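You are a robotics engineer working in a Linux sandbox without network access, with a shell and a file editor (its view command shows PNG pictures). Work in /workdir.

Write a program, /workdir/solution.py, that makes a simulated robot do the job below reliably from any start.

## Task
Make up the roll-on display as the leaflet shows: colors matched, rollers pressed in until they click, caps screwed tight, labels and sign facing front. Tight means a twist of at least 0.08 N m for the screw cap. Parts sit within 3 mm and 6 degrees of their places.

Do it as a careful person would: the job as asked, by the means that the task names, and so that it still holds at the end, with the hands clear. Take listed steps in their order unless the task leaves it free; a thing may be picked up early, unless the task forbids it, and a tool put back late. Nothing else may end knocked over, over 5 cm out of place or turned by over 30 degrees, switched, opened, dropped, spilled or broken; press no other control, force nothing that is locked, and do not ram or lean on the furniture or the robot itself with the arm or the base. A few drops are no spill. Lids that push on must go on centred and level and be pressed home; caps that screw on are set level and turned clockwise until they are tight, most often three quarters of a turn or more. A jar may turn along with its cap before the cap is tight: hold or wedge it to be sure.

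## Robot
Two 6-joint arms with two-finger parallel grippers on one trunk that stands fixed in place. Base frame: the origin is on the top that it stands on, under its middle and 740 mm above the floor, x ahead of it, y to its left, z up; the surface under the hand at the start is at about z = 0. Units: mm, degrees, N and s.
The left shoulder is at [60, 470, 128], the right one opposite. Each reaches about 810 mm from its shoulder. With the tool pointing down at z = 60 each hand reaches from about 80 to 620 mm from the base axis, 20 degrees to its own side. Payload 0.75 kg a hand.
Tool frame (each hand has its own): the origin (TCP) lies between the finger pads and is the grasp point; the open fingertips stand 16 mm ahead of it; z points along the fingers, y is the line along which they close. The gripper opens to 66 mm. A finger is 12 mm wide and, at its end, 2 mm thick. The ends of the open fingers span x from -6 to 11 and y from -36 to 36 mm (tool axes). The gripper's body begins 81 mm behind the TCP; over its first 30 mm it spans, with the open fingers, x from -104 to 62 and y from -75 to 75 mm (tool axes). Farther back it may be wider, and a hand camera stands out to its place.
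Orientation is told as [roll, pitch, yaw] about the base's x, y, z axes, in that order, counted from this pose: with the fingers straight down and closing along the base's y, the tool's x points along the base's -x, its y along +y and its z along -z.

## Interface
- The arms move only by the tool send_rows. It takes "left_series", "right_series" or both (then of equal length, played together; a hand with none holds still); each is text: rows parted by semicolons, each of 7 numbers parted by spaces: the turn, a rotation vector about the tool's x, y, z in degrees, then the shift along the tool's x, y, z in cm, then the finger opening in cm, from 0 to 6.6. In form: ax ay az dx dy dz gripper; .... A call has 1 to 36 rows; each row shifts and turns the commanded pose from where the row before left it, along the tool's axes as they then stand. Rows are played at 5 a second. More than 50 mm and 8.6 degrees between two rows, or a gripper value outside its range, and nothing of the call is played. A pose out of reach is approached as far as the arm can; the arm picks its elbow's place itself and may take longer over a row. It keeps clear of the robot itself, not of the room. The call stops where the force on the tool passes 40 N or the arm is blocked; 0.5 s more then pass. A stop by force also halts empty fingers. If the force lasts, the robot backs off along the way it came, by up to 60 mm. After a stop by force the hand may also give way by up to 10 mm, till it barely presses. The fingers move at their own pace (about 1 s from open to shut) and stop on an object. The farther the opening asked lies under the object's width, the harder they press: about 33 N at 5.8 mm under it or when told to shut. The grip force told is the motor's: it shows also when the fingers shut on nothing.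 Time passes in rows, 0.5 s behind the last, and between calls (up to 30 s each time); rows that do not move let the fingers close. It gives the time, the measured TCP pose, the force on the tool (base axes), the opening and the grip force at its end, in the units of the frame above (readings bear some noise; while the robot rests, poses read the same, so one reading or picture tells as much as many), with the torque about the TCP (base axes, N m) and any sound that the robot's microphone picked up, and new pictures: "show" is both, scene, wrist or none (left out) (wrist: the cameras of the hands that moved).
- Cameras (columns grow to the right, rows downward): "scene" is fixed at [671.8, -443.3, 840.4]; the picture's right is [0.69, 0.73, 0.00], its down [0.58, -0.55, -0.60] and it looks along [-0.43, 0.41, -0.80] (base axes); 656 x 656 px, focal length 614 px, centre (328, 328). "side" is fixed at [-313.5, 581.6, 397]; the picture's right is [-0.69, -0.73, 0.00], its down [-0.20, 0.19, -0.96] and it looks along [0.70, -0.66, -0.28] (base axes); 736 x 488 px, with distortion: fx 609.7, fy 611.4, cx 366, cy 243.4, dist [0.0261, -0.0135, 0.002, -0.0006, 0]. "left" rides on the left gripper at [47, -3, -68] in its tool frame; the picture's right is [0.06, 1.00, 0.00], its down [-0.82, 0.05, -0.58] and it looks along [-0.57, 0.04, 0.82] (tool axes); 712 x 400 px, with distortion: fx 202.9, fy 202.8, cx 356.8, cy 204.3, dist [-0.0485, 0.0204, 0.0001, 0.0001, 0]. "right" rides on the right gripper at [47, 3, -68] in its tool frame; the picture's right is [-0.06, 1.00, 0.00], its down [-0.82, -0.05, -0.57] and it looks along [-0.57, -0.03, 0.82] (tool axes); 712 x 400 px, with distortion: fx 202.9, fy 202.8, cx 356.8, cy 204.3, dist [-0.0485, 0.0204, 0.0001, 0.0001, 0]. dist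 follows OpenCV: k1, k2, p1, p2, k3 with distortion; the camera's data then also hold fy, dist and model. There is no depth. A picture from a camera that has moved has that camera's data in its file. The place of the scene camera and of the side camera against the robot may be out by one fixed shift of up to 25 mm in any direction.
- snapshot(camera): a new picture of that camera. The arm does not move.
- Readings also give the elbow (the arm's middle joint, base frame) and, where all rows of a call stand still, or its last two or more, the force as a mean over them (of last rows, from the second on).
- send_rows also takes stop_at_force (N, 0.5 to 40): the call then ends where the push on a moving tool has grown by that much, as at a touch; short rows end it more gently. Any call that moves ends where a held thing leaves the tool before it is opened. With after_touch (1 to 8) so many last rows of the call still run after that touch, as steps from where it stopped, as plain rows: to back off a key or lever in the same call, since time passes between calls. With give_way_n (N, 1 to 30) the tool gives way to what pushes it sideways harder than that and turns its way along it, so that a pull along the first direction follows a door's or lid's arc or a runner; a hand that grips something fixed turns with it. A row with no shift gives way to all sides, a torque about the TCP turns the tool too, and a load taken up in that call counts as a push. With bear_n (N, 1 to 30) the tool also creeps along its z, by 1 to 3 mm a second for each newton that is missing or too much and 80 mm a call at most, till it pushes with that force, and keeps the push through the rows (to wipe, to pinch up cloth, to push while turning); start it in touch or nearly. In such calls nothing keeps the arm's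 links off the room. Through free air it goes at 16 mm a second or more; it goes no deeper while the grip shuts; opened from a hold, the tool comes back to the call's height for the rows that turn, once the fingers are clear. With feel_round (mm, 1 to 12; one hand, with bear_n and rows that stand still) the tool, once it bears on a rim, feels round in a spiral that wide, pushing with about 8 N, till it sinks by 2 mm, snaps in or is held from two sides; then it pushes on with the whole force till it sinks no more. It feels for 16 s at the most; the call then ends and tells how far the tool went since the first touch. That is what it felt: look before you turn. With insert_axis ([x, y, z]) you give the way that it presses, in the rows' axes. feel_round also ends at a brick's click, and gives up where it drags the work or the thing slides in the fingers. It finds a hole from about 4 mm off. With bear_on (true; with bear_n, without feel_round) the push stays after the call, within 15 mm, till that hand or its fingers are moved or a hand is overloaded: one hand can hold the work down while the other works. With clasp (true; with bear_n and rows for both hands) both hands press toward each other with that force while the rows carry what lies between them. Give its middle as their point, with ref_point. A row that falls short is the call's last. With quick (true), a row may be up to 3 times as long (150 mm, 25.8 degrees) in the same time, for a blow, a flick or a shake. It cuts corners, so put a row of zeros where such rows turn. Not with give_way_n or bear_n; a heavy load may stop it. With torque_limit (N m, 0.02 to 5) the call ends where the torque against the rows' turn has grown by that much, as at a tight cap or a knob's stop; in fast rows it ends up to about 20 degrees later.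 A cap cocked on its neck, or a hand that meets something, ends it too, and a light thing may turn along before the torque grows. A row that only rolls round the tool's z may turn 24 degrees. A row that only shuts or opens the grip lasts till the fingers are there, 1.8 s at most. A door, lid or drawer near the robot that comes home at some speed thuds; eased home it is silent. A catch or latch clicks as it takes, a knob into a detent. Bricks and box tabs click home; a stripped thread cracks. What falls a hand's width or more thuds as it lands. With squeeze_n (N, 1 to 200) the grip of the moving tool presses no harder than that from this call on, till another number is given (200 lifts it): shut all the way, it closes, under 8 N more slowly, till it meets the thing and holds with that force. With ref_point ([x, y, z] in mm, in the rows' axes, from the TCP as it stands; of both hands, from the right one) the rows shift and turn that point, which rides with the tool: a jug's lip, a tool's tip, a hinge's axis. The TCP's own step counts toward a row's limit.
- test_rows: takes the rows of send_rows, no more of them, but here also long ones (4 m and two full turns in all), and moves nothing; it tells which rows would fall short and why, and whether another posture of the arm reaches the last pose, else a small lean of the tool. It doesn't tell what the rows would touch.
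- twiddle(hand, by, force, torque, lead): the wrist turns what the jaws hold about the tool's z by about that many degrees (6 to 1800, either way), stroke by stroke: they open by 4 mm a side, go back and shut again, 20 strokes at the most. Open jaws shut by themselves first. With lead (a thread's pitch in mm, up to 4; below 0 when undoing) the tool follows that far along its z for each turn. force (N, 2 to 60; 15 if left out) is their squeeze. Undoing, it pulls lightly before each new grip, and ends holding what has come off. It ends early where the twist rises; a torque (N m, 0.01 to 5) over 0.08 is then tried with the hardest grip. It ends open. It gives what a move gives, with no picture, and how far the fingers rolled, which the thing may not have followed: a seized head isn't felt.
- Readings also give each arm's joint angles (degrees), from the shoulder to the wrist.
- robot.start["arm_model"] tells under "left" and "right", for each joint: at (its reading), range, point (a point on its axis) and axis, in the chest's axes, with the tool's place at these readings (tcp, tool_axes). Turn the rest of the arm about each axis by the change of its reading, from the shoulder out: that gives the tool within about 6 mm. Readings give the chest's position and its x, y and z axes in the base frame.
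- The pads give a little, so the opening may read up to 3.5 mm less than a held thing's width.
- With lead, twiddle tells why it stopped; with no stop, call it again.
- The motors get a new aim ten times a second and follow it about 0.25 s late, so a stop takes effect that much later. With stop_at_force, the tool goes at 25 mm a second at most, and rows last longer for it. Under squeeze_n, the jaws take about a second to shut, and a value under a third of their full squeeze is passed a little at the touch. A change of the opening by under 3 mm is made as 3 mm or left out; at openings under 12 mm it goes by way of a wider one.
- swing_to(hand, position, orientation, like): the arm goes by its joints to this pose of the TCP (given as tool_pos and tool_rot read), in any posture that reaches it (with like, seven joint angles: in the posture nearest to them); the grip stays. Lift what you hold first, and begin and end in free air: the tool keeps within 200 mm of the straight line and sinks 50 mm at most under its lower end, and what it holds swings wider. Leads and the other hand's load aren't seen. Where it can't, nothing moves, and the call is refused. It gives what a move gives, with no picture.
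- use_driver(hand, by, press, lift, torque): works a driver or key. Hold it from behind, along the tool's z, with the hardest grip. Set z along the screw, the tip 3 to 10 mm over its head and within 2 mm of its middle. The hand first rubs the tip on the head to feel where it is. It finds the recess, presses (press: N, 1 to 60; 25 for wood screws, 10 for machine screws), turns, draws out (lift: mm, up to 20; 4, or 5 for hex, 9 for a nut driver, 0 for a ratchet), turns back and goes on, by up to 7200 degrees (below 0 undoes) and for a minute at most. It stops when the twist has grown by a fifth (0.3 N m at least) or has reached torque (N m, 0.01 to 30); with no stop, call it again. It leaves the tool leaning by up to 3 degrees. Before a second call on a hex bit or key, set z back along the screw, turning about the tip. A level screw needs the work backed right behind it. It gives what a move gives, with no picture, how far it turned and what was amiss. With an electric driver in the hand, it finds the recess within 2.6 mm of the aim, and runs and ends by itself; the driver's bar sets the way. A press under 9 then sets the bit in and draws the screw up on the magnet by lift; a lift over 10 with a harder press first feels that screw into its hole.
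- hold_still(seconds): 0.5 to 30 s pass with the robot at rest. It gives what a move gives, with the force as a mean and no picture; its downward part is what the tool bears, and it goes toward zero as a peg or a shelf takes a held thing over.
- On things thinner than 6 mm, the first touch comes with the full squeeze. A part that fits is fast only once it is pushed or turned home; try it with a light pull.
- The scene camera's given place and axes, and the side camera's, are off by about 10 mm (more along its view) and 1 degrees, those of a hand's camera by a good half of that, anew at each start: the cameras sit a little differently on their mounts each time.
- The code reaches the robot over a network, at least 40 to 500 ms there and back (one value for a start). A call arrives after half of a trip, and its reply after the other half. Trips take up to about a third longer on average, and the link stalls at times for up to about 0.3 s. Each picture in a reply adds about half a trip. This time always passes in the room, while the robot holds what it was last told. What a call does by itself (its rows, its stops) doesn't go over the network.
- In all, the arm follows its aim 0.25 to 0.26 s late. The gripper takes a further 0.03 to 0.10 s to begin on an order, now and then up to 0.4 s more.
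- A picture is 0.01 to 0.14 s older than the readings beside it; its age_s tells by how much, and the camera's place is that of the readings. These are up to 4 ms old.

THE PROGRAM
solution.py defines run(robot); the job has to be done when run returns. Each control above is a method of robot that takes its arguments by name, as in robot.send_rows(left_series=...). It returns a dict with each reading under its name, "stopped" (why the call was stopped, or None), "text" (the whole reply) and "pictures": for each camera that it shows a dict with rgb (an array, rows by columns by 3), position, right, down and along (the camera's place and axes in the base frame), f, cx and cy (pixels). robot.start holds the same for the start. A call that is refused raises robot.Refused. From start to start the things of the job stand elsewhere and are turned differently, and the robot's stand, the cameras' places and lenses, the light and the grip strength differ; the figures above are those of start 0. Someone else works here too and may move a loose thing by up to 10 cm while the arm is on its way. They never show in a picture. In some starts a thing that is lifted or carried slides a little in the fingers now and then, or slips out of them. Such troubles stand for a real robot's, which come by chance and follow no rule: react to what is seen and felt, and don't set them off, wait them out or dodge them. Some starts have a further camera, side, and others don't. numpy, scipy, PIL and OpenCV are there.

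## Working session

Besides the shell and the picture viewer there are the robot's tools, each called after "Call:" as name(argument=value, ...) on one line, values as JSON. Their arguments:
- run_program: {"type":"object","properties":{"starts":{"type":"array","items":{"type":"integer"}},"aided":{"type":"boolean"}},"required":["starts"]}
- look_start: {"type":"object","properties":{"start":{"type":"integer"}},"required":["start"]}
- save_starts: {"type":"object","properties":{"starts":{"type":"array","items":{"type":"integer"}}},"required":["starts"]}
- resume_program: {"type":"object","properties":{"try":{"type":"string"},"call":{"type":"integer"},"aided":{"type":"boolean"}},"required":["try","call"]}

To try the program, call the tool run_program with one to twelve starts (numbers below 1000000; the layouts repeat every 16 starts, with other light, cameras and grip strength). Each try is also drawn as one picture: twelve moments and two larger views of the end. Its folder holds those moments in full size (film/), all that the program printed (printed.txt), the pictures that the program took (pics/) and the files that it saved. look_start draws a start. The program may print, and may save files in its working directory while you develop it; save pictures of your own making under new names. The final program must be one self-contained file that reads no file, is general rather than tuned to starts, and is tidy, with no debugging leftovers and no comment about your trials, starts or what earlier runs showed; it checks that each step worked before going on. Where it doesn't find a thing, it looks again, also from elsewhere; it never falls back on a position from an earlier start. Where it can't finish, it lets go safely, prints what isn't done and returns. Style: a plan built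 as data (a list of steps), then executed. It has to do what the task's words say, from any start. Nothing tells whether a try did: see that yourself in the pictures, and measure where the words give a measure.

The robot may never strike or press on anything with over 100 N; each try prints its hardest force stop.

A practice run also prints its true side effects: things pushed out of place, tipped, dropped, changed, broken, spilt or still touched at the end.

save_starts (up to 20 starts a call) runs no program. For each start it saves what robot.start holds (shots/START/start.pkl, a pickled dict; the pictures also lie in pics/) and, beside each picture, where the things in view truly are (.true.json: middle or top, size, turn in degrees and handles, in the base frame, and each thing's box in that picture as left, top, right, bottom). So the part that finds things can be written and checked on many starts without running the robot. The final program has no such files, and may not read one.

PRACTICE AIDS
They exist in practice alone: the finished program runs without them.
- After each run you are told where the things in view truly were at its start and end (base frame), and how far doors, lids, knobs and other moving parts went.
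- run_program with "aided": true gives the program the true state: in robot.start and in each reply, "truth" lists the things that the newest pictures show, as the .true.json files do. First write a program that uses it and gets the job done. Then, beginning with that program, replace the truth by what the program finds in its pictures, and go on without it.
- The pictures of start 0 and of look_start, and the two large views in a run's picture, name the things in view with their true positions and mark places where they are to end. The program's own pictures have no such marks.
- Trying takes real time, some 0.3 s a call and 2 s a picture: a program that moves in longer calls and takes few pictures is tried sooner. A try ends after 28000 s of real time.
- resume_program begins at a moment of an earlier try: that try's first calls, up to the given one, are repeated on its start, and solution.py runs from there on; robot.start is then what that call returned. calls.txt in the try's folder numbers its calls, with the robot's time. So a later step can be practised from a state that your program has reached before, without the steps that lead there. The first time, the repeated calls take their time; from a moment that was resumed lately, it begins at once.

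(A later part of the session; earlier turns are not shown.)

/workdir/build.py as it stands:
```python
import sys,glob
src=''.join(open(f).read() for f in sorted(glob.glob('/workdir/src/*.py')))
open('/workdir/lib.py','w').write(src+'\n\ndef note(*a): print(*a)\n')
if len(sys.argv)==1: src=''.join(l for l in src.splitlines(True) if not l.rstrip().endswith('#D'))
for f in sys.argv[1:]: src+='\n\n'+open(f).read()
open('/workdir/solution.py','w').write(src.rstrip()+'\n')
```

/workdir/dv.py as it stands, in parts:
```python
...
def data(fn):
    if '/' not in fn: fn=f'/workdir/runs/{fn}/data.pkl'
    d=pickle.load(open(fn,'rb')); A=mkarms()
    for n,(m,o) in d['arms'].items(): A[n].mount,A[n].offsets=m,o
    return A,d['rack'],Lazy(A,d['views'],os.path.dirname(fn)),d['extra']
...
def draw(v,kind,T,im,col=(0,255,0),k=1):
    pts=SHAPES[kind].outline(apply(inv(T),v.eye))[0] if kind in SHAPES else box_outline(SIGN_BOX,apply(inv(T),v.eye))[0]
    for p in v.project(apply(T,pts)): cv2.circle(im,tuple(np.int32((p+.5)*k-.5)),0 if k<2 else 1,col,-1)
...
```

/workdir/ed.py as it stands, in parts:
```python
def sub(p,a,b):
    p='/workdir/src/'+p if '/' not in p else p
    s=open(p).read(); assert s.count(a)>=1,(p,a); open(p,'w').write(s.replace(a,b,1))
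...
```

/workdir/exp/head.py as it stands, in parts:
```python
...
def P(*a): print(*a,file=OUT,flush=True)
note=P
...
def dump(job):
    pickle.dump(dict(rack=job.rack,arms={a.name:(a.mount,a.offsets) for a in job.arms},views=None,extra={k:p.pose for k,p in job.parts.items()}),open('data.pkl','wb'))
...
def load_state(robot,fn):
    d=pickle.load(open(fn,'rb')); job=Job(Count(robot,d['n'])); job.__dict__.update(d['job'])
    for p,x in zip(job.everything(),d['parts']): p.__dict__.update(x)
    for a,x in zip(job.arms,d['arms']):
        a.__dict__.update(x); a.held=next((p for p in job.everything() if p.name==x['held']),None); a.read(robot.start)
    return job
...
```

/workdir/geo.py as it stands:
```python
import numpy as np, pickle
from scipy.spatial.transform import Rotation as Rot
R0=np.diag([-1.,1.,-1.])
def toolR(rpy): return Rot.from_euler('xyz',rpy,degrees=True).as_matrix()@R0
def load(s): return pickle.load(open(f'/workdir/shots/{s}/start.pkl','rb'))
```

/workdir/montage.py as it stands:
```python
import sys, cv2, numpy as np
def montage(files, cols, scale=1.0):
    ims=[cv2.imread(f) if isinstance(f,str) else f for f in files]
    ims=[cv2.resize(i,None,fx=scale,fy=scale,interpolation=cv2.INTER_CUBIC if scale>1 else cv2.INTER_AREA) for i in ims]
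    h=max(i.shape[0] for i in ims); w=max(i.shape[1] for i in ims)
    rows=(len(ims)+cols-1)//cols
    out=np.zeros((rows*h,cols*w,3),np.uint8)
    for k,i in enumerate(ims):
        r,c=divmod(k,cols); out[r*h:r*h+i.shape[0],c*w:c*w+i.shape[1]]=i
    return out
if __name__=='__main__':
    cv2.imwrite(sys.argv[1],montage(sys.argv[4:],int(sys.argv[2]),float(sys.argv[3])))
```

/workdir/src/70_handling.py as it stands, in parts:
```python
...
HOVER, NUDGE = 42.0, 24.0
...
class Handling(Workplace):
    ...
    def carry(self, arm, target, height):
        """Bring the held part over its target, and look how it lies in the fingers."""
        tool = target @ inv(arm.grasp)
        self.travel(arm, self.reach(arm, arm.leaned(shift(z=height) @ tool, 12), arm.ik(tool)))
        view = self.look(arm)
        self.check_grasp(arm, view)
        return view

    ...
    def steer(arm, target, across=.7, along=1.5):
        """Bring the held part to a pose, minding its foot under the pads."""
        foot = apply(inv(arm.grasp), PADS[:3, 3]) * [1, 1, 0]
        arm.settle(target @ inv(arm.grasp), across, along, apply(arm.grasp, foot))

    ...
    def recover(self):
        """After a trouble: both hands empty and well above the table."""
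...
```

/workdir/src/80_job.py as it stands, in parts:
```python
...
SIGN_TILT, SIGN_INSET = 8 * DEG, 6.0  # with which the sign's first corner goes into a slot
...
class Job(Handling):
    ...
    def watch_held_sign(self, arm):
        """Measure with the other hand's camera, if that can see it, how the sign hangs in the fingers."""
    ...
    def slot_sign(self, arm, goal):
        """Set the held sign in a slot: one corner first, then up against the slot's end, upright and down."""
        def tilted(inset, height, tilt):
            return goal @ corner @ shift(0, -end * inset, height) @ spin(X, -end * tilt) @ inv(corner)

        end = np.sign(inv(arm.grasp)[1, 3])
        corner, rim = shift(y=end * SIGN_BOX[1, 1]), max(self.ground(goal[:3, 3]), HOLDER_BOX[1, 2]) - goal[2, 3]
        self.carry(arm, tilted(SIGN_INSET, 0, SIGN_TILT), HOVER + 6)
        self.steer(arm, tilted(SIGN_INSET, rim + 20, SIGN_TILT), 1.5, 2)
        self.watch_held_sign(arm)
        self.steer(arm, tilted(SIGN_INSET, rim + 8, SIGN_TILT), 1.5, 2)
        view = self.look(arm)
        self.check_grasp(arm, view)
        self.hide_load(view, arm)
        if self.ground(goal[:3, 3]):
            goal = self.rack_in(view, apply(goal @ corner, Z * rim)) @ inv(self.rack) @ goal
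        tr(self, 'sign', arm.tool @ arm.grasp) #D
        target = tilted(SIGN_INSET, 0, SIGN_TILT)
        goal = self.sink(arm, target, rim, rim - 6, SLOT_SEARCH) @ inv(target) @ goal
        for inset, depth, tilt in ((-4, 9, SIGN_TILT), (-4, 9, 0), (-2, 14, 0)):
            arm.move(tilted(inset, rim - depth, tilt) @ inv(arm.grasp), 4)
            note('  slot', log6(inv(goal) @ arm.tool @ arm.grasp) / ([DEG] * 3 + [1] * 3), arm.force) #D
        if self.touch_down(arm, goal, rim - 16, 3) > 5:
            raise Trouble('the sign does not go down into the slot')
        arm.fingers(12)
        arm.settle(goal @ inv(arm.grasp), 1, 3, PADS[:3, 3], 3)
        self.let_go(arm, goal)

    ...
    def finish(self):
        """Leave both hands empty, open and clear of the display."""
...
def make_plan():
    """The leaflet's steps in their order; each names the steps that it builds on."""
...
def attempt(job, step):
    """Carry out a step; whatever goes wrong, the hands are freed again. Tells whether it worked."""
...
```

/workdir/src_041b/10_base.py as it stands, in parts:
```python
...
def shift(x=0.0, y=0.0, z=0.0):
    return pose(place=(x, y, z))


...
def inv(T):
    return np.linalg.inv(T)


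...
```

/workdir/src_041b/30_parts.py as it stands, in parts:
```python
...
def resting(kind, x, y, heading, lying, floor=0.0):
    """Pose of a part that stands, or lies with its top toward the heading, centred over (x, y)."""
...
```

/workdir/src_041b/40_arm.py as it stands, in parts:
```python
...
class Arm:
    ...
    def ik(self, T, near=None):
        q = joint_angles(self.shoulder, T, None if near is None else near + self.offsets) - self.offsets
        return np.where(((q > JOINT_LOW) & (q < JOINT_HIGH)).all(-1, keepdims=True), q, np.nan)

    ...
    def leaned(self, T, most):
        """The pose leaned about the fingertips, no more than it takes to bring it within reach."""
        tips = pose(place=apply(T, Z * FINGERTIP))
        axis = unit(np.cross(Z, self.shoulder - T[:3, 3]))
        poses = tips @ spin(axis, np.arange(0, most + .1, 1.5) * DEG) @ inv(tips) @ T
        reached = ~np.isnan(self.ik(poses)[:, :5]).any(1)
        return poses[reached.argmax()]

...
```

```bash
cd /workdir && cat src/50_room.py && cat src/40_arm.py
```

```text
# ---------------------------------------------------------------------------- clearance

def block(T, low, high, rounding=0.0):
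    """An obstacle: a box in a frame, its upright edges rounded."""
    return T @ pose(place=np.add(low, high) / 2), np.subtract(high, low) / 2, rounding


def corners(blocks, margin):
    signs = np.array(list(itertools.product((1, -1), repeat=3)))
    return np.vstack([apply(T, signs * (half + margin)) for T, half, _ in blocks])


def hand_balls(opening):
    """Balls (x, y, z, radius) that cover the hand; those of its body include a margin."""
    slices = ((15, -2, 8.5, 1.3, 1.3), (9, -4.3, 9.8, 3, 2.4), (2, -6.8, 11.2, 4.8, 3.5),
              (-8, -10.5, 13.3, 7.5, 5.2), (-21, -15, 16, 11, 7.5), (-36, -22, 27, 14, 11),
              (-52, -29, 36, 15, 14), (-70, -30, 37, 17, 16))
    fingers = [(x, s * (opening / 2 + y), z, r) for z, low, high, y, r in slices
               for x in np.linspace(low + r, high - r, 3) for s in (1, -1)]
    body = [(x, y, -96, 22) for x in (-30, -4, 21, 47) for y in (-60, -30, 0, 30, 60)]
    return np.array(fingers + body + [(47, 0, -73, 18), (-77, 0, -108, 35), (-50, 0, -125, 35),
                                      (0, 0, -140, 45), (0, 0, -200, 50)], float)


def clearance(balls, obstacles):
    """Least gap between the obstacles and each set of balls."""
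    flat = balls.reshape(-1, 4)
    gaps = np.full(len(flat), 60.0)
    for T, half, rounding in obstacles:
        local = np.abs((flat[:, :3] - T[:3, 3]) @ T[:3, :3]) - half
        near = np.flatnonzero((local[:, 0] < 110) & (local[:, 1] < 110) & (local[:, 2] < 110))
        level, upright = local[near, :2] + rounding, local[near, 2]
        level = norm(np.maximum(level, 0)) + np.minimum(level.max(1), 0) - rounding
        gap = np.hypot(np.maximum(level, 0), np.maximum(upright, 0)) + np.minimum(np.maximum(level, upright), 0)
        gaps[near] = np.minimum(gaps[near], gap - flat[near, 3])
    return gaps.reshape(balls.shape[:-1]).min(-1)


def carried(T, balls):
    """Balls given in a frame, as they lie in the base frame."""
    places = apply(T, balls[:, :3])
    return np.concatenate([places, np.broadcast_to(balls[:, 3:], places.shape[:-1] + (1,))], -1)


def arm_clearance(arm, q, opening, obstacles, load=None):
    """Least gap of arm, hand and load (balls in the tool's frame) for each set of joint angles."""
    frames = arm.frames(q)
    hand = carried(frames[..., 6, :, :], hand_balls(opening) if load is None
                   else np.vstack([hand_balls(opening), load]))
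    links = np.concatenate([
        carried(frames[..., 1, :, :], np.array([(0, 0, 200, 55), (0, 0, 300, 60.0)])),
        carried(frames[..., 2, :, :], np.array([(0, 0, z, 50.0) for z in (0, 80, 160, 240)]))], -2)
    return np.min([clearance(hand, obstacles), clearance(links, obstacles), base_gap(arm, frames[..., 6, :, :]) + 6], 0)


def base_gap(arm, tools):
    """About how far the hand is from where the robot won't let it near the arm's own base."""
    spheres = np.array([(-4, 28, -109, 173), (-4, -28, -109, 173), (2, 35, -21, 138), (2, -35, -21, 138)], float)
    places = apply(tools, spheres[:, :3]) - arm.shoulder * [1, 1, 0]
    return (np.hypot(norm(places[..., :2]), np.maximum(places[..., 2] - 41, 0)) - spheres[:, 3]).min(-1)


def grow_route(arm, start, goal, clear):
    """Joint path found by growing trees of clear moves from both ends; None if they don't meet."""
    rng, trees = np.random.default_rng(), [[[start]], [[goal]]]
    low = np.maximum(np.minimum(start, goal) - 35 * DEG, JOINT_LOW + 3 * DEG)
    high = np.minimum(np.maximum(start, goal) + 35 * DEG, JOINT_HIGH - 3 * DEG)
    samples = rng.uniform(low, high, (1500, 6))
    for turn, wanted in enumerate(samples[arm.fk(samples)[:, 2, 3] > 150]):
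        branches = []
        for tree, most in ((trees[turn % 2], rng.uniform(5, 30) * DEG), (trees[1 - turn % 2], np.inf)):
            branch = min(tree, key=lambda branch: norm((branch[-1] - wanted) * JOINT_WEIGHTS))
            wanted = branch[-1] + (wanted - branch[-1]) * min(most / norm(wanted - branch[-1]), 1)
            if not clear([branch[-1], wanted]):
                break
            tree.append(branch + [wanted])
            branches.insert(0 if turn % 2 else len(branches), tree[-1])
        else:
            route, rest = [start], branches[0][1:] + branches[1][-2::-1]
            while rest:
                far = next((k for k in range(len(rest) - 1, 0, -1) if clear([route[-1], rest[k]])), 0)
                route, rest = route + [rest[far]], rest[far + 1:]
            return route
    return None


def find_route(arm, start, goal, opening, obstacles, risks=(), load=None, level=None, thorough=True):
    """Joint path to a goal: direct where that is clear, else by lifted waypoints, else any.

    It also leaves out the risks where it can. level is a tool direction that is to stay upright.
    Near its ends the path need not be clearer than they are.
    """
    def lifted(q, height):
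        return arm.ik(shift(z=height) @ arm.fk(q), q)

    def between(height, out):
        middle = (start + goal) / 2
        T = arm.fk(middle)
        if level is not None:
            up = T[:3, :3] @ level
            T[:3, :3] = rot(unit(np.cross(up, Z)) * angle_between(up, Z)) @ T[:3, :3]
        T[:3, 3] = (arm.shoulder + (T[:3, 3] - arm.shoulder) * out) * [1, 1, 0] + height * Z
        return arm.ik(T, middle)

    def clear(points, things, wanted, slope):
        path = np.vstack([start, goal] + [np.linspace(a, b, int(np.abs(b - a).max() / (2 * DEG)) + 2)
                                          for a, b in zip(points, points[1:])])
        tools = arm.fk(path)
        if level is not None and (tools[:, 2, :3] @ level).min() < np.cos(25 * DEG):
            return False
        gaps = arm_clearance(arm, path, opening, things, load)
        ends, away = gaps[:2, None] - 1, norm(tools[:, :3, 3] - tools[:2, None, :3, 3])
        ramps = np.maximum(ends + slope * away, np.minimum(ends + .15 * away, 2))
        return (gaps >= np.minimum(wanted, ramps.min(0))).all()

    starts, goals = ([[]] + [[lifted(q, h)] for h in (35, 80, 140)] for q in (start, goal))
    middles = [[]] + [[between(height, out)] for height in (170, 240, 310) for out in (1, .8)]
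    routes = [np.array([start, *a, *b, *c, goal]) for a in starts for b in middles for c in goals]
    routes = sorted((r for r in routes if (r[1:-1, 2] > JOINT_LOW[2] + 5 * DEG).all() and not np.isnan(r).any()),
                    key=lambda r: norm(np.diff(r, axis=0) * JOINT_WEIGHTS).sum())
    for risks, wanted, slope in ((list(risks), 18, .15), ([], 18, .15), ([], 9, .04), ([], 3, 0)):
        for route in routes:
            if (not risks or clear(route, risks, 5, .1)) and clear(route, obstacles, wanted, slope):
                return list(route[1:])
        if thorough and wanted < 10:
            route = grow_route(arm, start, goal, lambda points: clear(points, obstacles, wanted, slope))
            note('GROWN', wanted, route and len(route)) #D
            if route:
                return route[1:]
    raise NoWay(f'no clear way for the {arm.name} arm')

# ---------------------------------------------------------------------------- arms

OPEN, PAD_X, FINGERTIP = 66.0, 3.4, 16.6
SAG = np.array([0, 1.1, .62, 2, 2.7, 0]) * DEG
FRICTION = np.array([.2, .52, .46, .16, .27, .22]) * DEG
LOAD_FRICTION = np.array([0, .48, 0, 0, 0, 0]) * DEG
STILL = np.array([.05, .07, .07, .15, .12, .2]) * DEG


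class Arm:
    """One arm: its readings, its calibration, and moves that allow for sag and friction."""

    def __init__(self, robot, name):
        self.robot, self.name = robot, name
        self.side = 1 if name == 'left' else -1
        self.signs = np.array([-self.side, 1, 1, -self.side, 1, -self.side])
        self.shoulder = np.array([60, 470 * self.side, 128.0])
        self.parked = tool_pose((300, 450 * self.side, 270))
        self.handy = np.array([280, 330 * self.side, 0.0])  # the middle of its easy reach
        self.offsets, self.trim = np.zeros(6), np.zeros(6)
        self.read(robot.start)
        along = unit(np.array([-.5736, .0344 * self.side, .8184]))
        down = unit(np.cross(along, [.06 * self.side, .998, 0]))
        self.nominal_mount = pose(np.stack([np.cross(down, along), down, along], 1),
                                  (47, -2.85 * self.side, -68.5))
        self.mount = self.nominal_mount
        self.aim, self.grip = None, OPEN
        self.held = self.grasp = self.source = self.width = None

    def read(self, reply):
        """Take the readings over; the told tool pose refines the rounded joint angles."""
        self.reply, self.opening = reply, reply[self.name + '_opening']
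        self.force, self.torque = np.array(reply[self.name + '_force']), np.array(reply[self.name + '_ft_torque'])
        self.heard = str(reply.get('heard', ''))
        q = np.array(reply[self.name + '_joint angles'])[[0, 1, 3, 4, 5, 6]] * DEG * self.signs
        frames = link_frames(self.shoulder, q)
        told = Rotation.from_euler('xyz', reply[self.name + '_tool_rot'], degrees=True).as_matrix()
        error = np.r_[Rotation.from_matrix(told @ FINGERS_DOWN @ frames[6, :3, :3].T).as_rotvec(),
                      reply[self.name + '_tool_pos'] - frames[6, :3, 3]]
        weight = np.array([573] * 3 + [10] * 3)
        self.q = q + np.linalg.lstsq(np.vstack([jacobian(frames) * weight[:, None], 573 * np.eye(6)]),
                                     np.r_[error * weight, np.zeros(6)], rcond=None)[0]

    def frames(self, q):
        return link_frames(self.shoulder, q + self.offsets)

    def fk(self, q):
        return self.frames(q)[..., 6, :, :]

    def ik(self, T, near=None):
        q = joint_angles(self.shoulder, T, None if near is None else near + self.offsets) - self.offsets
        return np.where(((q > JOINT_LOW) & (q < JOINT_HIGH)).all(-1, keepdims=True), q, np.nan)

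    @property
    def tool(self):
        return self.fk(self.q)

    def leaned(self, T, most):
        """The pose leaned about the fingertips, no more than it takes to bring it within reach."""
        tips = pose(place=apply(T, Z * FINGERTIP))
        axis = unit(np.cross(Z, self.shoulder - T[:3, 3]))
        poses = tips @ spin(axis, np.arange(0, most + .1, 1.5) * DEG) @ inv(tips) @ T
        reached = ~np.isnan(self.ik(poses)[:, :5]).any(1)
        return poses[reached.argmax()]

    def call(self, control, **options):
        try:
            self.read(getattr(self.robot, control)(**options))
        except self.robot.Refused as refusal:
            self.aim = None
            raise NoWay(f'the {self.name} arm refuses: {refusal}') from refusal
        if self.reply['stopped']:
            self.aim = None

    def send(self, steps, **options):
        """Play rows of (turn, shift) in the tool's frame, with the grip as it is."""
        rows = [' '.join(f'{v:.5f}' for v in (*step[:3] / DEG, *step[3:] / 10, self.grip / 10)) for step in steps]
        self.call('send_rows', **{self.name + '_series': ';'.join(rows)}, **options)

    def look(self):
        self.send(np.zeros((1, 6)), show='wrist')
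        return View(self, self.reply['pictures'][self.name])

    def lead(self, q, heading):
        """How far each joint's aim must lie beyond q for the joint to come to rest there."""
        frames = self.frames(q)
        joints = frames[:6, :3, 3]
        axes = jacobian(frames)[:3].T
        load = sum(share * dot(np.cross(frames[k, :3, 3] - joints, -Z), axes) * (np.arange(6) < k)
                   for k, share in ((2, .3), (4, .25), (5, .45))) / 300
        return -SAG * load + self.trim + heading * (FRICTION + LOAD_FRICTION * np.abs(load))

    def anchor(self):
        """Make the commanded pose known by an absolute command to stay put; gives its joint aim.

        Close to the robot's body that is refused, and the aim stays a guess till the arm has moved off.
        """
        aim = self.q + self.lead(self.q, 0)
        T = link_frames(self.shoulder, aim)[6]
        R = T[:3, :3] @ FINGERS_DOWN
        yaw = np.arctan2(R[1, 0], R[0, 0])
        rest = rot(-Z * yaw) @ R
        angles = [np.arctan2(-rest[1, 2], rest[1, 1]), np.arctan2(-rest[2, 0], rest[0, 0]), yaw]
        with contextlib.suppress(NoWay):
            self.call('swing_to', hand=self.name, position=T[:3, 3].tolist(), orientation=np.degrees(angles).tolist(),
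                      like=np.insert(aim * self.signs / DEG, 2, 0).tolist())
            if self.reply['stopped']:
                raise Trouble(f'the {self.name} arm is blocked')
            self.aim = aim
        return aim

    def play(self, aims, pace=30.0):
        """Send the commanded pose through joint aims, at most pace mm a row."""
        path = [self.anchor() if self.aim is None else self.aim]
        for aim in aims:
            ends = link_frames(self.shoulder, np.linspace(path[-1], aim, 9))[:, 6]
            steps = log6(inv(ends[:-1]) @ ends[1:])
            count = 8 * max(norm(steps[:, 3:]).max() / pace, norm(steps[:, :3]).max() / (7.5 * DEG),
                            np.abs(aim - path[-1]).max() / (8 * 9 * DEG))
            path += list(np.linspace(path[-1], aim, int(count) + 2)[1:])
        poses = link_frames(self.shoulder, np.array(path))[:, 6]
        steps = log6(inv(poses[:-1]) @ poses[1:])
        for first in range(0, len(steps), 36):
            self.send(steps[first:first + 36])
            if self.reply['stopped']:
                raise Trouble(f'the {self.name} arm was stopped: {self.reply["stopped"]}')
            if 'out of reach' in self.reply['text']:
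                self.aim = None
                raise FellShort(f'the {self.name} arm falls short')
        if self.aim is not None:
            self.aim = path[-1]

    def follow(self, path, pace=30.0):
        """Move the joints through a path in free air."""
        aims, last = [], self.q
        for q in path:
            heading = np.sign(q - last) * (np.abs(q - last) > STILL)
            if np.abs(q - last).max() > 1.5 * DEG:
                aims.append(last + self.lead(last, .7 * heading))
            aims.append(q + self.lead(q, heading))
            last = q
        self.play(aims, pace)
        self.trim += .12 * np.clip(last - self.q, -.4 * DEG, .4 * DEG)

    def line(self, goal, spacing=25.0):
        """Joint path of a straight tool move from here to a pose."""
        step, path = log6(inv(self.tool) @ goal), [self.q]
        count = int(max(norm(step[3:]) / spacing, norm(step[:3]) / (10 * DEG))) + 1
        for k in range(count):
            path.append(self.ik(self.tool @ exp6(step * (k + 1) / count), path[-1]))
            if np.isnan(path[-1]).any():
                raise NoWay(f'the {self.name} arm cannot reach along its line')
        return path[1:]

    def move(self, goal, pace=20.0):
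        self.follow(self.line(goal), pace)

    def settle(self, goal, across=.8, along=2.0, point=(0, 0, 0), tries=8):
        """Correct the tool's pose until a point on it is right, level and in height."""
        for done in range(tries):
            error = apply(goal, point) - apply(self.tool, point)
            turn = norm(log6(inv(self.tool) @ goal)[:3])
            in_touch = done and norm(error) > 3 and self.force @ unit(error) < -9
            if in_touch or (norm(error[:2]) < across and abs(error[2]) < along and turn < .8 * DEG):
                return
            self.move(goal)

    def fingers(self, opening, squeeze=200):
        self.grip = opening
        self.send(np.zeros((1, 6)), squeeze_n=squeeze)
```

```bash
cd /workdir && cat > p1.py <<'EOF'
from ed import *
sub('80_job.py', """        self.carry(arm, tilted(SIGN_INSET, 0, SIGN_TILT), HOVER + 6)
        self.steer(arm, tilted(SIGN_INSET, rim + 20, SIGN_TILT), 1.5, 2)
""", """        tool = tilted(SIGN_INSET, 0, SIGN_TILT) @ inv(arm.grasp)
        heights = [h for h in (85, 65) if not np.isnan(arm.ik(arm.leaned(shift(z=h) @ tool, 6))).any()]
        note('sign heights', heights) #D
        self.carry(arm, tilted(SIGN_INSET, 0, SIGN_TILT), max(heights + [HOVER + 6]))
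        self.watch_held_sign(arm)
        self.steer(arm, tilted(SIGN_INSET, rim + 20, SIGN_TILT), 1.5, 2)
""")
EOF
python3 p1.py && cat > exp/r59.py <<'EOF'
def run(robot):
    job=load_state(robot,'/workdir/runs/041_start59/state_1379.pkl')
    for step in make_plan()[-1:]:
        for _ in range(4):
            if attempt(job,step): break
    job.finish(); dump(job); P('END')
EOF
python3 build.py exp/head.py exp/r59.py && sed -n '1385,1400p' runs/041_start59/calls.txt | cut -c1-150
```

```text
1385 2355.5 s send_rows
1386 2356.4 s send_rows
1387 2357.8 s send_rows
1388 2358.6 s send_rows
1389 2359.6 s send_rows
1390 2360.9 s send_rows
1391 2362.1 s send_rows
1392 2364.5 s send_rows
1393 2365.4 s send_rows
1394 2370.1 s send_rows
1395 2370.9 s send_rows
1396 2371.9 s send_rows
1397 2372.7 s send_rows
1398 2373.6 s send_rows
1399 2374.4 s send_rows
1400 2375.3 s send_rows
```

Call:
resume_program(try="041_start59", call=1379)

```text
start 59: the program ran to its end; ended at 2444 s after 59 calls; force stops 0; side effects: none; picture: runs/042_start59/film.png
truly, at the start (base frame, mm): lavender oil bottle middle [289.0, 206.0, 38.0], turned -11.0 degrees; rose oil bottle middle [120.0, 318.0, 38.0], turned 109.0 degrees; orange oil bottle middle [72.0, 64.0, 38.0], turned 137.0 degrees; lemon oil bottle middle [313.0, 298.0, 38.0], turned -41.0 degrees; mint oil bottle middle [413.0, 268.0, 38.0], turned 39.0 degrees; juniper oil bottle middle [221.0, 204.0, 38.0], turned 108.0 degrees; wooden sign middle [476.0, -413.0, 76.0], turned -97.0 degrees; roller plug middle [277.0, 156.0, 9.0], turned 103.0 degrees; screw cap middle [379.0, -416.0, 17.0], turned -82.0 degrees; roller plug middle [193.0, -78.0, 9.0], turned 133.0 degrees; screw cap middle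 [208.0, -406.0, 14.0], turned 167.0 degrees; roller plug middle [360.0, 134.0, 9.0], turned 105.0 degrees; screw cap middle [198.0, -217.0, 17.0], turned -80.0 degrees; roller plug middle [524.0, 261.0, 9.0], turned -99.0 degrees; screw cap middle [385.0, -484.0, 14.0], turned 86.0 degrees; roller plug middle [513.0, 62.0, 9.0], turned -57.0 degrees
truly, at the end (base frame, mm): lavender oil bottle middle [400.0, 65.0, 46.0], turned -93.0 degrees; rose oil bottle middle [400.0, 7.0, 46.0], turned -92.0 degrees; orange oil bottle middle [400.0, -50.0, 46.0], turned -91.0 degrees; lemon oil bottle middle [400.0, -109.0, 46.0], turned -92.0 degrees; mint oil bottle middle [400.0, -167.0, 46.0], turned -92.0 degrees; juniper oil bottle middle [400.0, -225.0, 46.0], turned -92.0 degrees; wooden sign middle [445.0, -80.0, 78.0], turned -90.0 degrees; roller plug middle [400.0, 65.0, 89.0], turned 120.0 degrees; screw cap middle [400.0, 65.0, 90.0], turned -145.0 degrees; screw cap middle [400.0, 7.0, 90.0], turned -16.0 degrees; roller plug middle [400.0, -50.0, 89.0], turned 144.0 degrees; screw cap middle [400.0, -50.0, 90.0], turned 99.0 degrees; roller plug middle [400.0, -109.0, 89.0], turned 147.0 degrees; screw cap middle [400.0, -109.0, 90.0], turned -3.0 degrees; roller plug middle [400.0, -167.0, 89.0], turned 149.0 degrees; screw cap middle [400.0, -167.0, 90.0], turned 149.0 degrees
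```

```bash
cd /workdir && cat runs/042_start59/out.txt | head -80
```

```text
   pic 0 call 1381
   pic 1 call 1383
sign [-0.1  0.1  0.5 -0.2  0.2  0.4]
plan sign right direct 0.55 grip 1 tilts [0, 0] [443.7 -87.9   8. ]
   pic 2 call 1387
  refit sign 85
  hover [-0.  -0.2 -1.2] [ 0.4 -0.1 -0. ]
   pic 3 call 1389
  refit sign 104
  hover [0.  0.1 0.2] [-0.3  0.   0. ]
  at [ 0.2  0.1 -0. ] [ 0.7 -0.2  0.3] 137.24232438608863
  shut 5.1 28.7
   pic 4 call 1394
  in hand [ 0.2 -0.  -0.1] [-0.   0.2  0. ] 5.1
sign heights [85, 65]
   pic 5 call 1396
  in hand [-0.3 -0.   0.4] [-0. -0. -0.] 5.1
   pic 6 call 1398
  rack 18 [-0.2 -0.4 -0.1]
watch sign 147 [-25.6  -0.    0.    0.  -62.1 -12.4] 1.0
   pic 7 call 1402
  rack 22 [ 0.2 -0.1 -0.3]
watch sign 109 [-0.3 -0.   0.   0.  -1.2 -1.6] 1.0
   pic 8 call 1404
  in hand [ 0.1 -0.  -0.4] [ 0.  -0.1  0. ] 5.1
  rack 14 [-0.6  0.5 -0.1]
  sink 22.0 [ 0.4  0.2 21.7] [0.4 0.8 1.1]
  sink 18.8 [ 0.1  0.4 16.7] [-0.1  0.2  0.9]
  sink 15.7 [ 0.7  1.2 16.2] [3.9 2.3 0. ]
  sink 12.5 [ 0.8  0.9 14.7] [3.3 2.3 0.4]
  slot [ 8.3  0.   0.1  0.9 -1.3 22. ] [4.5 3.4 0. ]
  slot [ 0.4 -0.  -0.  -0.3 -2.1 14.7] [-4.  -1.  -1.9]
  slot [-0.2 -0.3  0.1 -0.3 -2.2  9.8] [0.8 1.1 1.2]
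  touch 6.0 [ 1.4 -0.   8.2] [ 0.8 -0.9  1.8]
  touch 3.5 [-0.9 -0.9  4.4] [2.  0.5 1.8]
  touch 1.0 [-1.3 -0.6  0.8] [0.8 0.1 1.8]
  touch -1.5 [-0.5 -0.4 -0.8] [ 0.8 -0.7  3.2]
   pic 9 call 1430
   pic 10 call 1433
  rack 15 [ 0.2 -1.5 -0.1]
watch sign 69 [ 0.1  0.  -0.   0.  -0.7 -0.5] 1.0
sign off 0.75 [ 0.1  0.  -0.   0.  -0.7 -0.5]
===== stand the sign in its slot call 1433 wall 1076
END
```

```bash
cd /workdir && ls runs/041_start56/ | grep state | sort -t_ -k2 -n | head -5; grep -n "=====\|TROUBLE" runs/041_start56/out.txt | head -12; awk '/neck/{f=1} f' runs/041_start56/out.txt | head -40
```

```text
state_70.pkl
state_100.pkl
state_137.pkl
state_172.pkl
state_206.pkl
49:===== find the rack and the parts call 70 wall 234
83:===== stand the lavender bottle in its pocket call 100 wall 272
116:===== stand the rose bottle in its pocket call 137 wall 312
154:===== stand the orange bottle in its pocket call 172 wall 349
190:===== stand the lemon bottle in its pocket call 206 wall 392
204:TROUBLE stand the mint bottle in its pocket | the mint bottle has slid down and hangs by its neck
217:TROUBLE stand the juniper bottle in its pocket | the juniper bottle has left its place
303:TROUBLE stand the mint bottle in its pocket | the mint bottle is not to be found
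362:===== stand the juniper bottle in its pocket call 512 wall 689
395:TROUBLE stand the mint bottle in its pocket | the mint bottle is not to be found
444:TROUBLE stand the mint bottle in its pocket | the mint bottle is not to be found
477:TROUBLE stand the mint bottle in its pocket | the mint bottle is not to be found
TROUBLE stand the mint bottle in its pocket | the mint bottle has slid down and hangs by its neck
   pic 61 call 226
  touch 20.0 [ 0.8 -0.4 18.9] [ 0.5 -1.   0.1]
  touch 17.5 [ 0.5 -0.5 18.6] [-1.2  1.1 -0.9]
  touch 15.0 [ 1.1 -1.  18.5] [ 2.1 -2.3  0.3]
   pic 62 call 238
locate juniper bottle 1 [(np.float64(0.74), array([287.7, 375.5,  38. ]), np.False_), (np.float64(0.74), array([287.7, 375.4,  37.6]), np.False_)]
   pic 63 call 240
locate juniper bottle 2 [(np.float64(0.76), array([285.4, 375.9,  40.6]), np.False_), (np.float64(0.76), array([285.4, 376. ,  40.5]), np.False_)]
logo [ 0. nan nan  1.]
plan juniper bottle left relay 4.35 grip 3 tilts [1, 0] [160.  60.   0.]
   pic 64 call 243
  refit juniper bottle 10 0.65
TROUBLE stand the juniper bottle in its pocket | the juniper bottle has left its place
   pic 65 call 248
   pic 66 call 250
find juniper bottle 0.55 None
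   pic 67 call 253
   pic 68 call 256
missed? mint bottle True
   pic 69 call 259
   pic 70 call 262
   pic 71 call 265
   pic 72 call 268
   pic 73 call 271
find mint bottle 0.5 None
find juniper bottle 0.76 (array([285.4, 375.9,  38.9]), np.False_)
   pic 74 call 275
   pic 75 call 278
   pic 76 call 281
   pic 77 call 284
   pic 78 call 287
   pic 79 call 290
find mint bottle 0.5 None
   pic 80 call 294
   pic 81 call 297
   pic 82 call 300
   pic 83 call 303
   pic 84 call 306
   pic 85 call 309
```

```bash
cd /workdir && sed -n 228,240p runs/041_start56/log.txt | cut -c1-200; cat > exp/r56.py <<'EOF'
def run(robot):
    job=load_state(robot,'/workdir/runs/041_start56/state_206.pkl'); job.robot.n=236
    for a in job.arms: a.aim=None; a.grip=a.opening
    job.parts['bottle',4].missed=True
    job.recover()
    steps=[s for s in make_plan() if s.stage=='bottles'][4:]; done=set()
    for step in steps*5:
        if step not in done and attempt(job,step): done.add(step)
    job.finish(); dump(job); P('END',len(done))
EOF
python3 build.py exp/head.py exp/r56.py
```

```text
228 send_rows left 411.5 rows 2 [447.5, 98.3, 111.3] [-0.9, -1.3, -58.9] F [0.1, -0.4, 0.2] o 19.9 33.1
229 send_rows left 412.4 rows 1 [447.6, 98.0, 104.7] [-1.0, -1.2, -58.9] F [0.5, -1.0, 0.1] o 19.9 33.4
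230 send_rows left 413.4 rows 2 [447.4, 97.9, 104.4] [-1.1, -1.2, -58.9] F [-1.2, 1.1, -0.9] o 19.9 33.1
231 send_rows left 414.2 rows 1 [447.8, 97.5, 104.3] [-1.0, -1.3, -58.9] F [2.1, -2.3, 0.3] o 19.9 33.3
232 send_rows left 415.1 rows 1 [447.5, 96.8, 104.2] [-1.1, -1.4, -58.9] F [-2.4, 2.1, -1.8] o 19.9 32.6
233 send_rows left 416.3 rows 1 [448.0, 97.1, 104.4] [-1.0, -1.4, -58.9] F [-0.9, 0.6, -1.7] o 49.9 0.0
234 send_rows left 418.1 rows 6 [446.6, 97.0, 124.2] [-1.2, -1.6, -59.0] F [-0.9, 0.9, -2.4] o 49.9 0.1
235 send_rows left 419.6 rows 4 [447.3, 96.7, 145.4] [-1.2, -1.6, -59.1] F [-3.8, 4.7, -1.8] o 49.9 0.1
236 hold_still right 420.7 rows 1 [299.8, -452.1, 269.9] [-0.2, -0.1, 2.4] F [1.0, -0.8, -0.4] o 65.5 0.1
237 send_rows left 424.2 rows 14 [261.6, 389.4, 123.2] [-1.0, -30.6, -19.3] F [2.0, -0.2, 0.7] o 65.9 0.0
238 send_rows left 425.1 rows 1 [260.9, 389.8, 121.7] [-1.0, -30.6, -19.2] F [2.6, -1.0, 1.3] o 65.9 0.1
239 send_rows left 428.2 rows 11 [253.5, 372.1, 118.3] [-0.4, -28.7, 20.4] F [-1.1, 1.8, -1.8] o 65.9 0.1
240 send_rows left 429.1 rows 1 [253.5, 371.8, 118.6] [-0.4, -28.8, 20.4] F [0.2, 1.1, -1.6] o 65.9 0.1
```

Call:
resume_program(try="041_start56", call=236)

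```text
start 56: the program ran to its end; ended at 669 s after 154 calls; force stops 0; side effects: none; picture: runs/043_start56/film.png
truly, at the start (base frame, mm): lavender oil bottle middle [189.0, 368.0, 38.0], turned 88.0 degrees; rose oil bottle middle [111.0, 180.0, 38.0], turned 68.0 degrees; orange oil bottle middle [455.0, 45.0, 38.0], turned -162.0 degrees; lemon oil bottle middle [394.0, 495.0, 38.0], turned 75.0 degrees; mint oil bottle middle [445.0, 102.0, 38.0], turned -149.0 degrees; juniper oil bottle middle [287.0, 376.0, 38.0], turned -120.0 degrees; wooden sign middle [400.0, -336.0, 76.0], turned -90.0 degrees; roller plug middle [473.0, 318.0, 9.0], turned -48.0 degrees; screw cap middle [330.0, -351.0, 14.0], turned -93.0 degrees; roller plug middle [157.0, -188.0, 9.0], turned -76.0 degrees; screw cap middle [260.0, -447.0, 17.0], turned -111.0 degrees; roller plug middle [272.0, 11.0, 9.0], turned -78.0 degrees; screw cap middle [167.0, -286.0, 17.0], turned -64.0 degrees; roller plug middle [143.0, 8.0, 9.0], turned 94.0 degrees; screw cap middle [313.0, -429.0, 17.0], turned -59.0 degrees; roller plug middle [455.0, -59.0, 9.0], turned -175.0 degrees
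truly, at the end (base frame, mm): lavender oil bottle middle [351.0, 115.0, 46.0], turned -90.0 degrees; rose oil bottle middle [351.0, 57.0, 46.0], turned -90.0 degrees; orange oil bottle middle [350.0, -2.0, 46.0], turned -90.0 degrees; lemon oil bottle middle [350.0, -59.0, 46.0], turned -90.0 degrees; mint oil bottle middle [350.0, -117.0, 46.0], turned -90.0 degrees; juniper oil bottle middle [351.0, -175.0, 46.0], turned -90.0 degrees; wooden sign middle [400.0, -336.0, 76.0], turned -90.0 degrees; roller plug middle [473.0, 318.0, 9.0], turned -48.0 degrees; screw cap middle [330.0, -351.0, 14.0], turned -93.0 degrees; roller plug middle [157.0, -188.0, 9.0], turned -76.0 degrees; screw cap middle [260.0, -447.0, 17.0], turned -111.0 degrees; roller plug middle [272.0, 11.0, 9.0], turned -78.0 degrees; screw cap middle [167.0, -286.0, 17.0], turned -64.0 degrees; roller plug middle [143.0, 8.0, 9.0], turned 94.0 degrees; screw cap middle [313.0, -429.0, 17.0], turned -59.0 degrees; roller plug middle [455.0, -59.0, 9.0], turned -175.0 degrees
```

```bash
cd /workdir && grep -v "pic \|sink\|touch" runs/043_start56/out.txt | sed 's/np.float64//g; s/array//g; s/np\.//g' | cut -c1-170 | head -70
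```

```text
find mint bottle 0.72 (([420.2,  86.7,  38.7]), False_)
locate mint bottle 1 [((0.48), ([420.2,  86.7,  38.7]), False_), ((0.28), ([425.1,  87.9,  38.3]), False_)]
locate mint bottle 2 [((0.75), ([420.8,  85.1,  38.3]), False_), ((0.69), ([420.5,  85.5,  39.9]), False_)]
logo [ 0.  1. nan nan]
plan mint bottle left direct 2.81 grip 17 tilts [-11, 30] [ 348.2 -116.6    8. ]
  refit mint bottle 34 0.91
  hover [-0.   0.1  1.6] [-1.   2.5 -0.5]
  refit mint bottle 29 0.92
  hover [-0.   0.1  0.2] [-0.   0.2 -0.6]
  at [-0.  -0.1 -0. ] [-0.4 -0.5  0.8] 57.59518683227623
  shut 29.2 32.6
  held [(0.95)] 28
  in hand [ 0.1  0.  -0. ] [0.1 0.1 0. ] 29.2
  held [(0.97)] 29
  in hand [ 0.1  0.  -0. ] [-0.  0.  0.] 29.2
  held [(0.97)] 33
  in hand [-0.  -0.1  0. ] [-0.  0.  0.] 29.2
  rack 16 [-0.3 -0.4 -0.3]
  refit mint bottle 25 0.9
  rack 95 [-0.  -0.2  0.1]
check bottle (([ 0. , -0.1, -0.8]), ([ 1.9,  0.4, -1.2]), ([ 1., nan, nan, nan]))
===== stand the mint bottle in its pocket call 289 wall 230
locate juniper bottle 1 [((0.73), ([287.7, 375.9,  38. ]), False_), ((0.73), ([287.6, 375.4,  37.6]), False_)]
locate juniper bottle 2 [((0.75), ([287.4, 376.2,  39.2]), False_), ((0.75), ([287.4, 376.2,  39.2]), False_)]
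logo [nan nan nan  1.]
plan juniper bottle left relay 4.35 grip 3 tilts [1, 0] [160.  60.   0.]
  refit juniper bottle 9 0.61
TROUBLE stand the juniper bottle in its pocket | the juniper bottle has left its place
find juniper bottle 0.55 None
find juniper bottle 0.79 (([285.6, 376. ,  39.2]), False_)
locate juniper bottle 1 [((0.79), ([286.2, 376.2,  39.3]), False_), ((0.78), ([286.6, 376.4,  38.5]), False_)]
logo [ 0. nan nan  1.]
plan juniper bottle left relay 4.48 grip 3 tilts [0, 0] [160.  60.   0.]
  refit juniper bottle 34 0.87
  hover [-0.1  0.1  1.4] [-0.7  0.1 -0.3]
  refit juniper bottle 34 0.92
  hover [-0.2  0.1 -0.1] [-0.1 -0.3 -0.3]
  at [ 0.1  0.1 -0.1] [-0.5  0.  -0.6] 47.68085761159843
  shut 29.2 33.3
  held [(0.95)] 33
  in hand [ 0.1  0.8 -0.1] [ 0.2 -0.   0.4] 29.2
  held [(0.9)] 31
  in hand [ 0.2  0.  -0.1] [ 0.  -0.1  0.2] 29.2
locate juniper bottle 1 [((0.79), ([160.7,  59. ,  37.4]), False_), ((0.78), ([160.7,  59. ,  37.4]), False_)]
logo [nan nan nan  0.]
logo [nan  0.  0.  0.]
plan juniper bottle right direct 0.94 grip 3 tilts [0, 0] [ 348.2 -174.6    8. ]
  refit juniper bottle 37 0.9
  hover [ 0.2  0.1 -1.2] [-1.4  0.3  0. ]
  refit juniper bottle 35 0.92
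  hover [ 0.1  0.1 -0. ] [ 0.1  0.1 -0.2]
  at [ 0.1 -0.1  0.1] [ 0.8 -0.3 -1.1] 45.73216492311795
  shut 29.2 33.3
  held [(0.97)] 25
  in hand [ 0.1  0.3 -0. ] [ 0.3 -0.1  0.3] 29.2
  held [(0.96)] 18
  in hand [ 0.  -0.1  0. ] [-0.  0. -0.] 29.2
  held [(0.97)] 15
  in hand [ 0.   0.1 -0. ] [-0.  -0.   0.1] 29.2
  rack 31 [1.6 0.  0.5]
  refit juniper bottle 32 0.88
  rack 71 [-0.1 -0.2  0.1]
check bottle (([ 0. , -0.1,  0. ]), ([ 2.3,  0.6, -1.4]), ([ 1., nan, nan, nan]))
===== stand the juniper bottle in its pocket call 385 wall 316
END 2
```

```bash
cd /workdir && grep -n -B3 "refit juniper bottle 9" runs/043_start56/out.txt | cut -c1-100; cat > t1.py <<'EOF'
from dv import *
import sys
n=int(sys.argv[1])
A,rack,V,extra=data('043_start56')
v=V[n]; im=np.ascontiguousarray(cv2.resize(np.ascontiguousarray(v.rgb[...,::-1]),None,fx=2,fy=2,interpolation=cv2.INTER_CUBIC))
T=resting('bottle',287,376,0,False)
draw(v,'bottle',T,im,k=2)
cv2.imwrite('v/m1.png',im)
EOF
n=$(grep -B1 "refit juniper bottle 9" runs/043_start56/out.txt | head -1 | awk '{print $2}'); echo $n; timeout 100 python3 t1.py $n
```

```text
44-logo [nan nan nan  1.]
45-plan juniper bottle left relay 4.35 grip 3 tilts [1, 0] [160.  60.   0.]
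46-   pic 12 call 297
47:  refit juniper bottle 9 0.61
12
```

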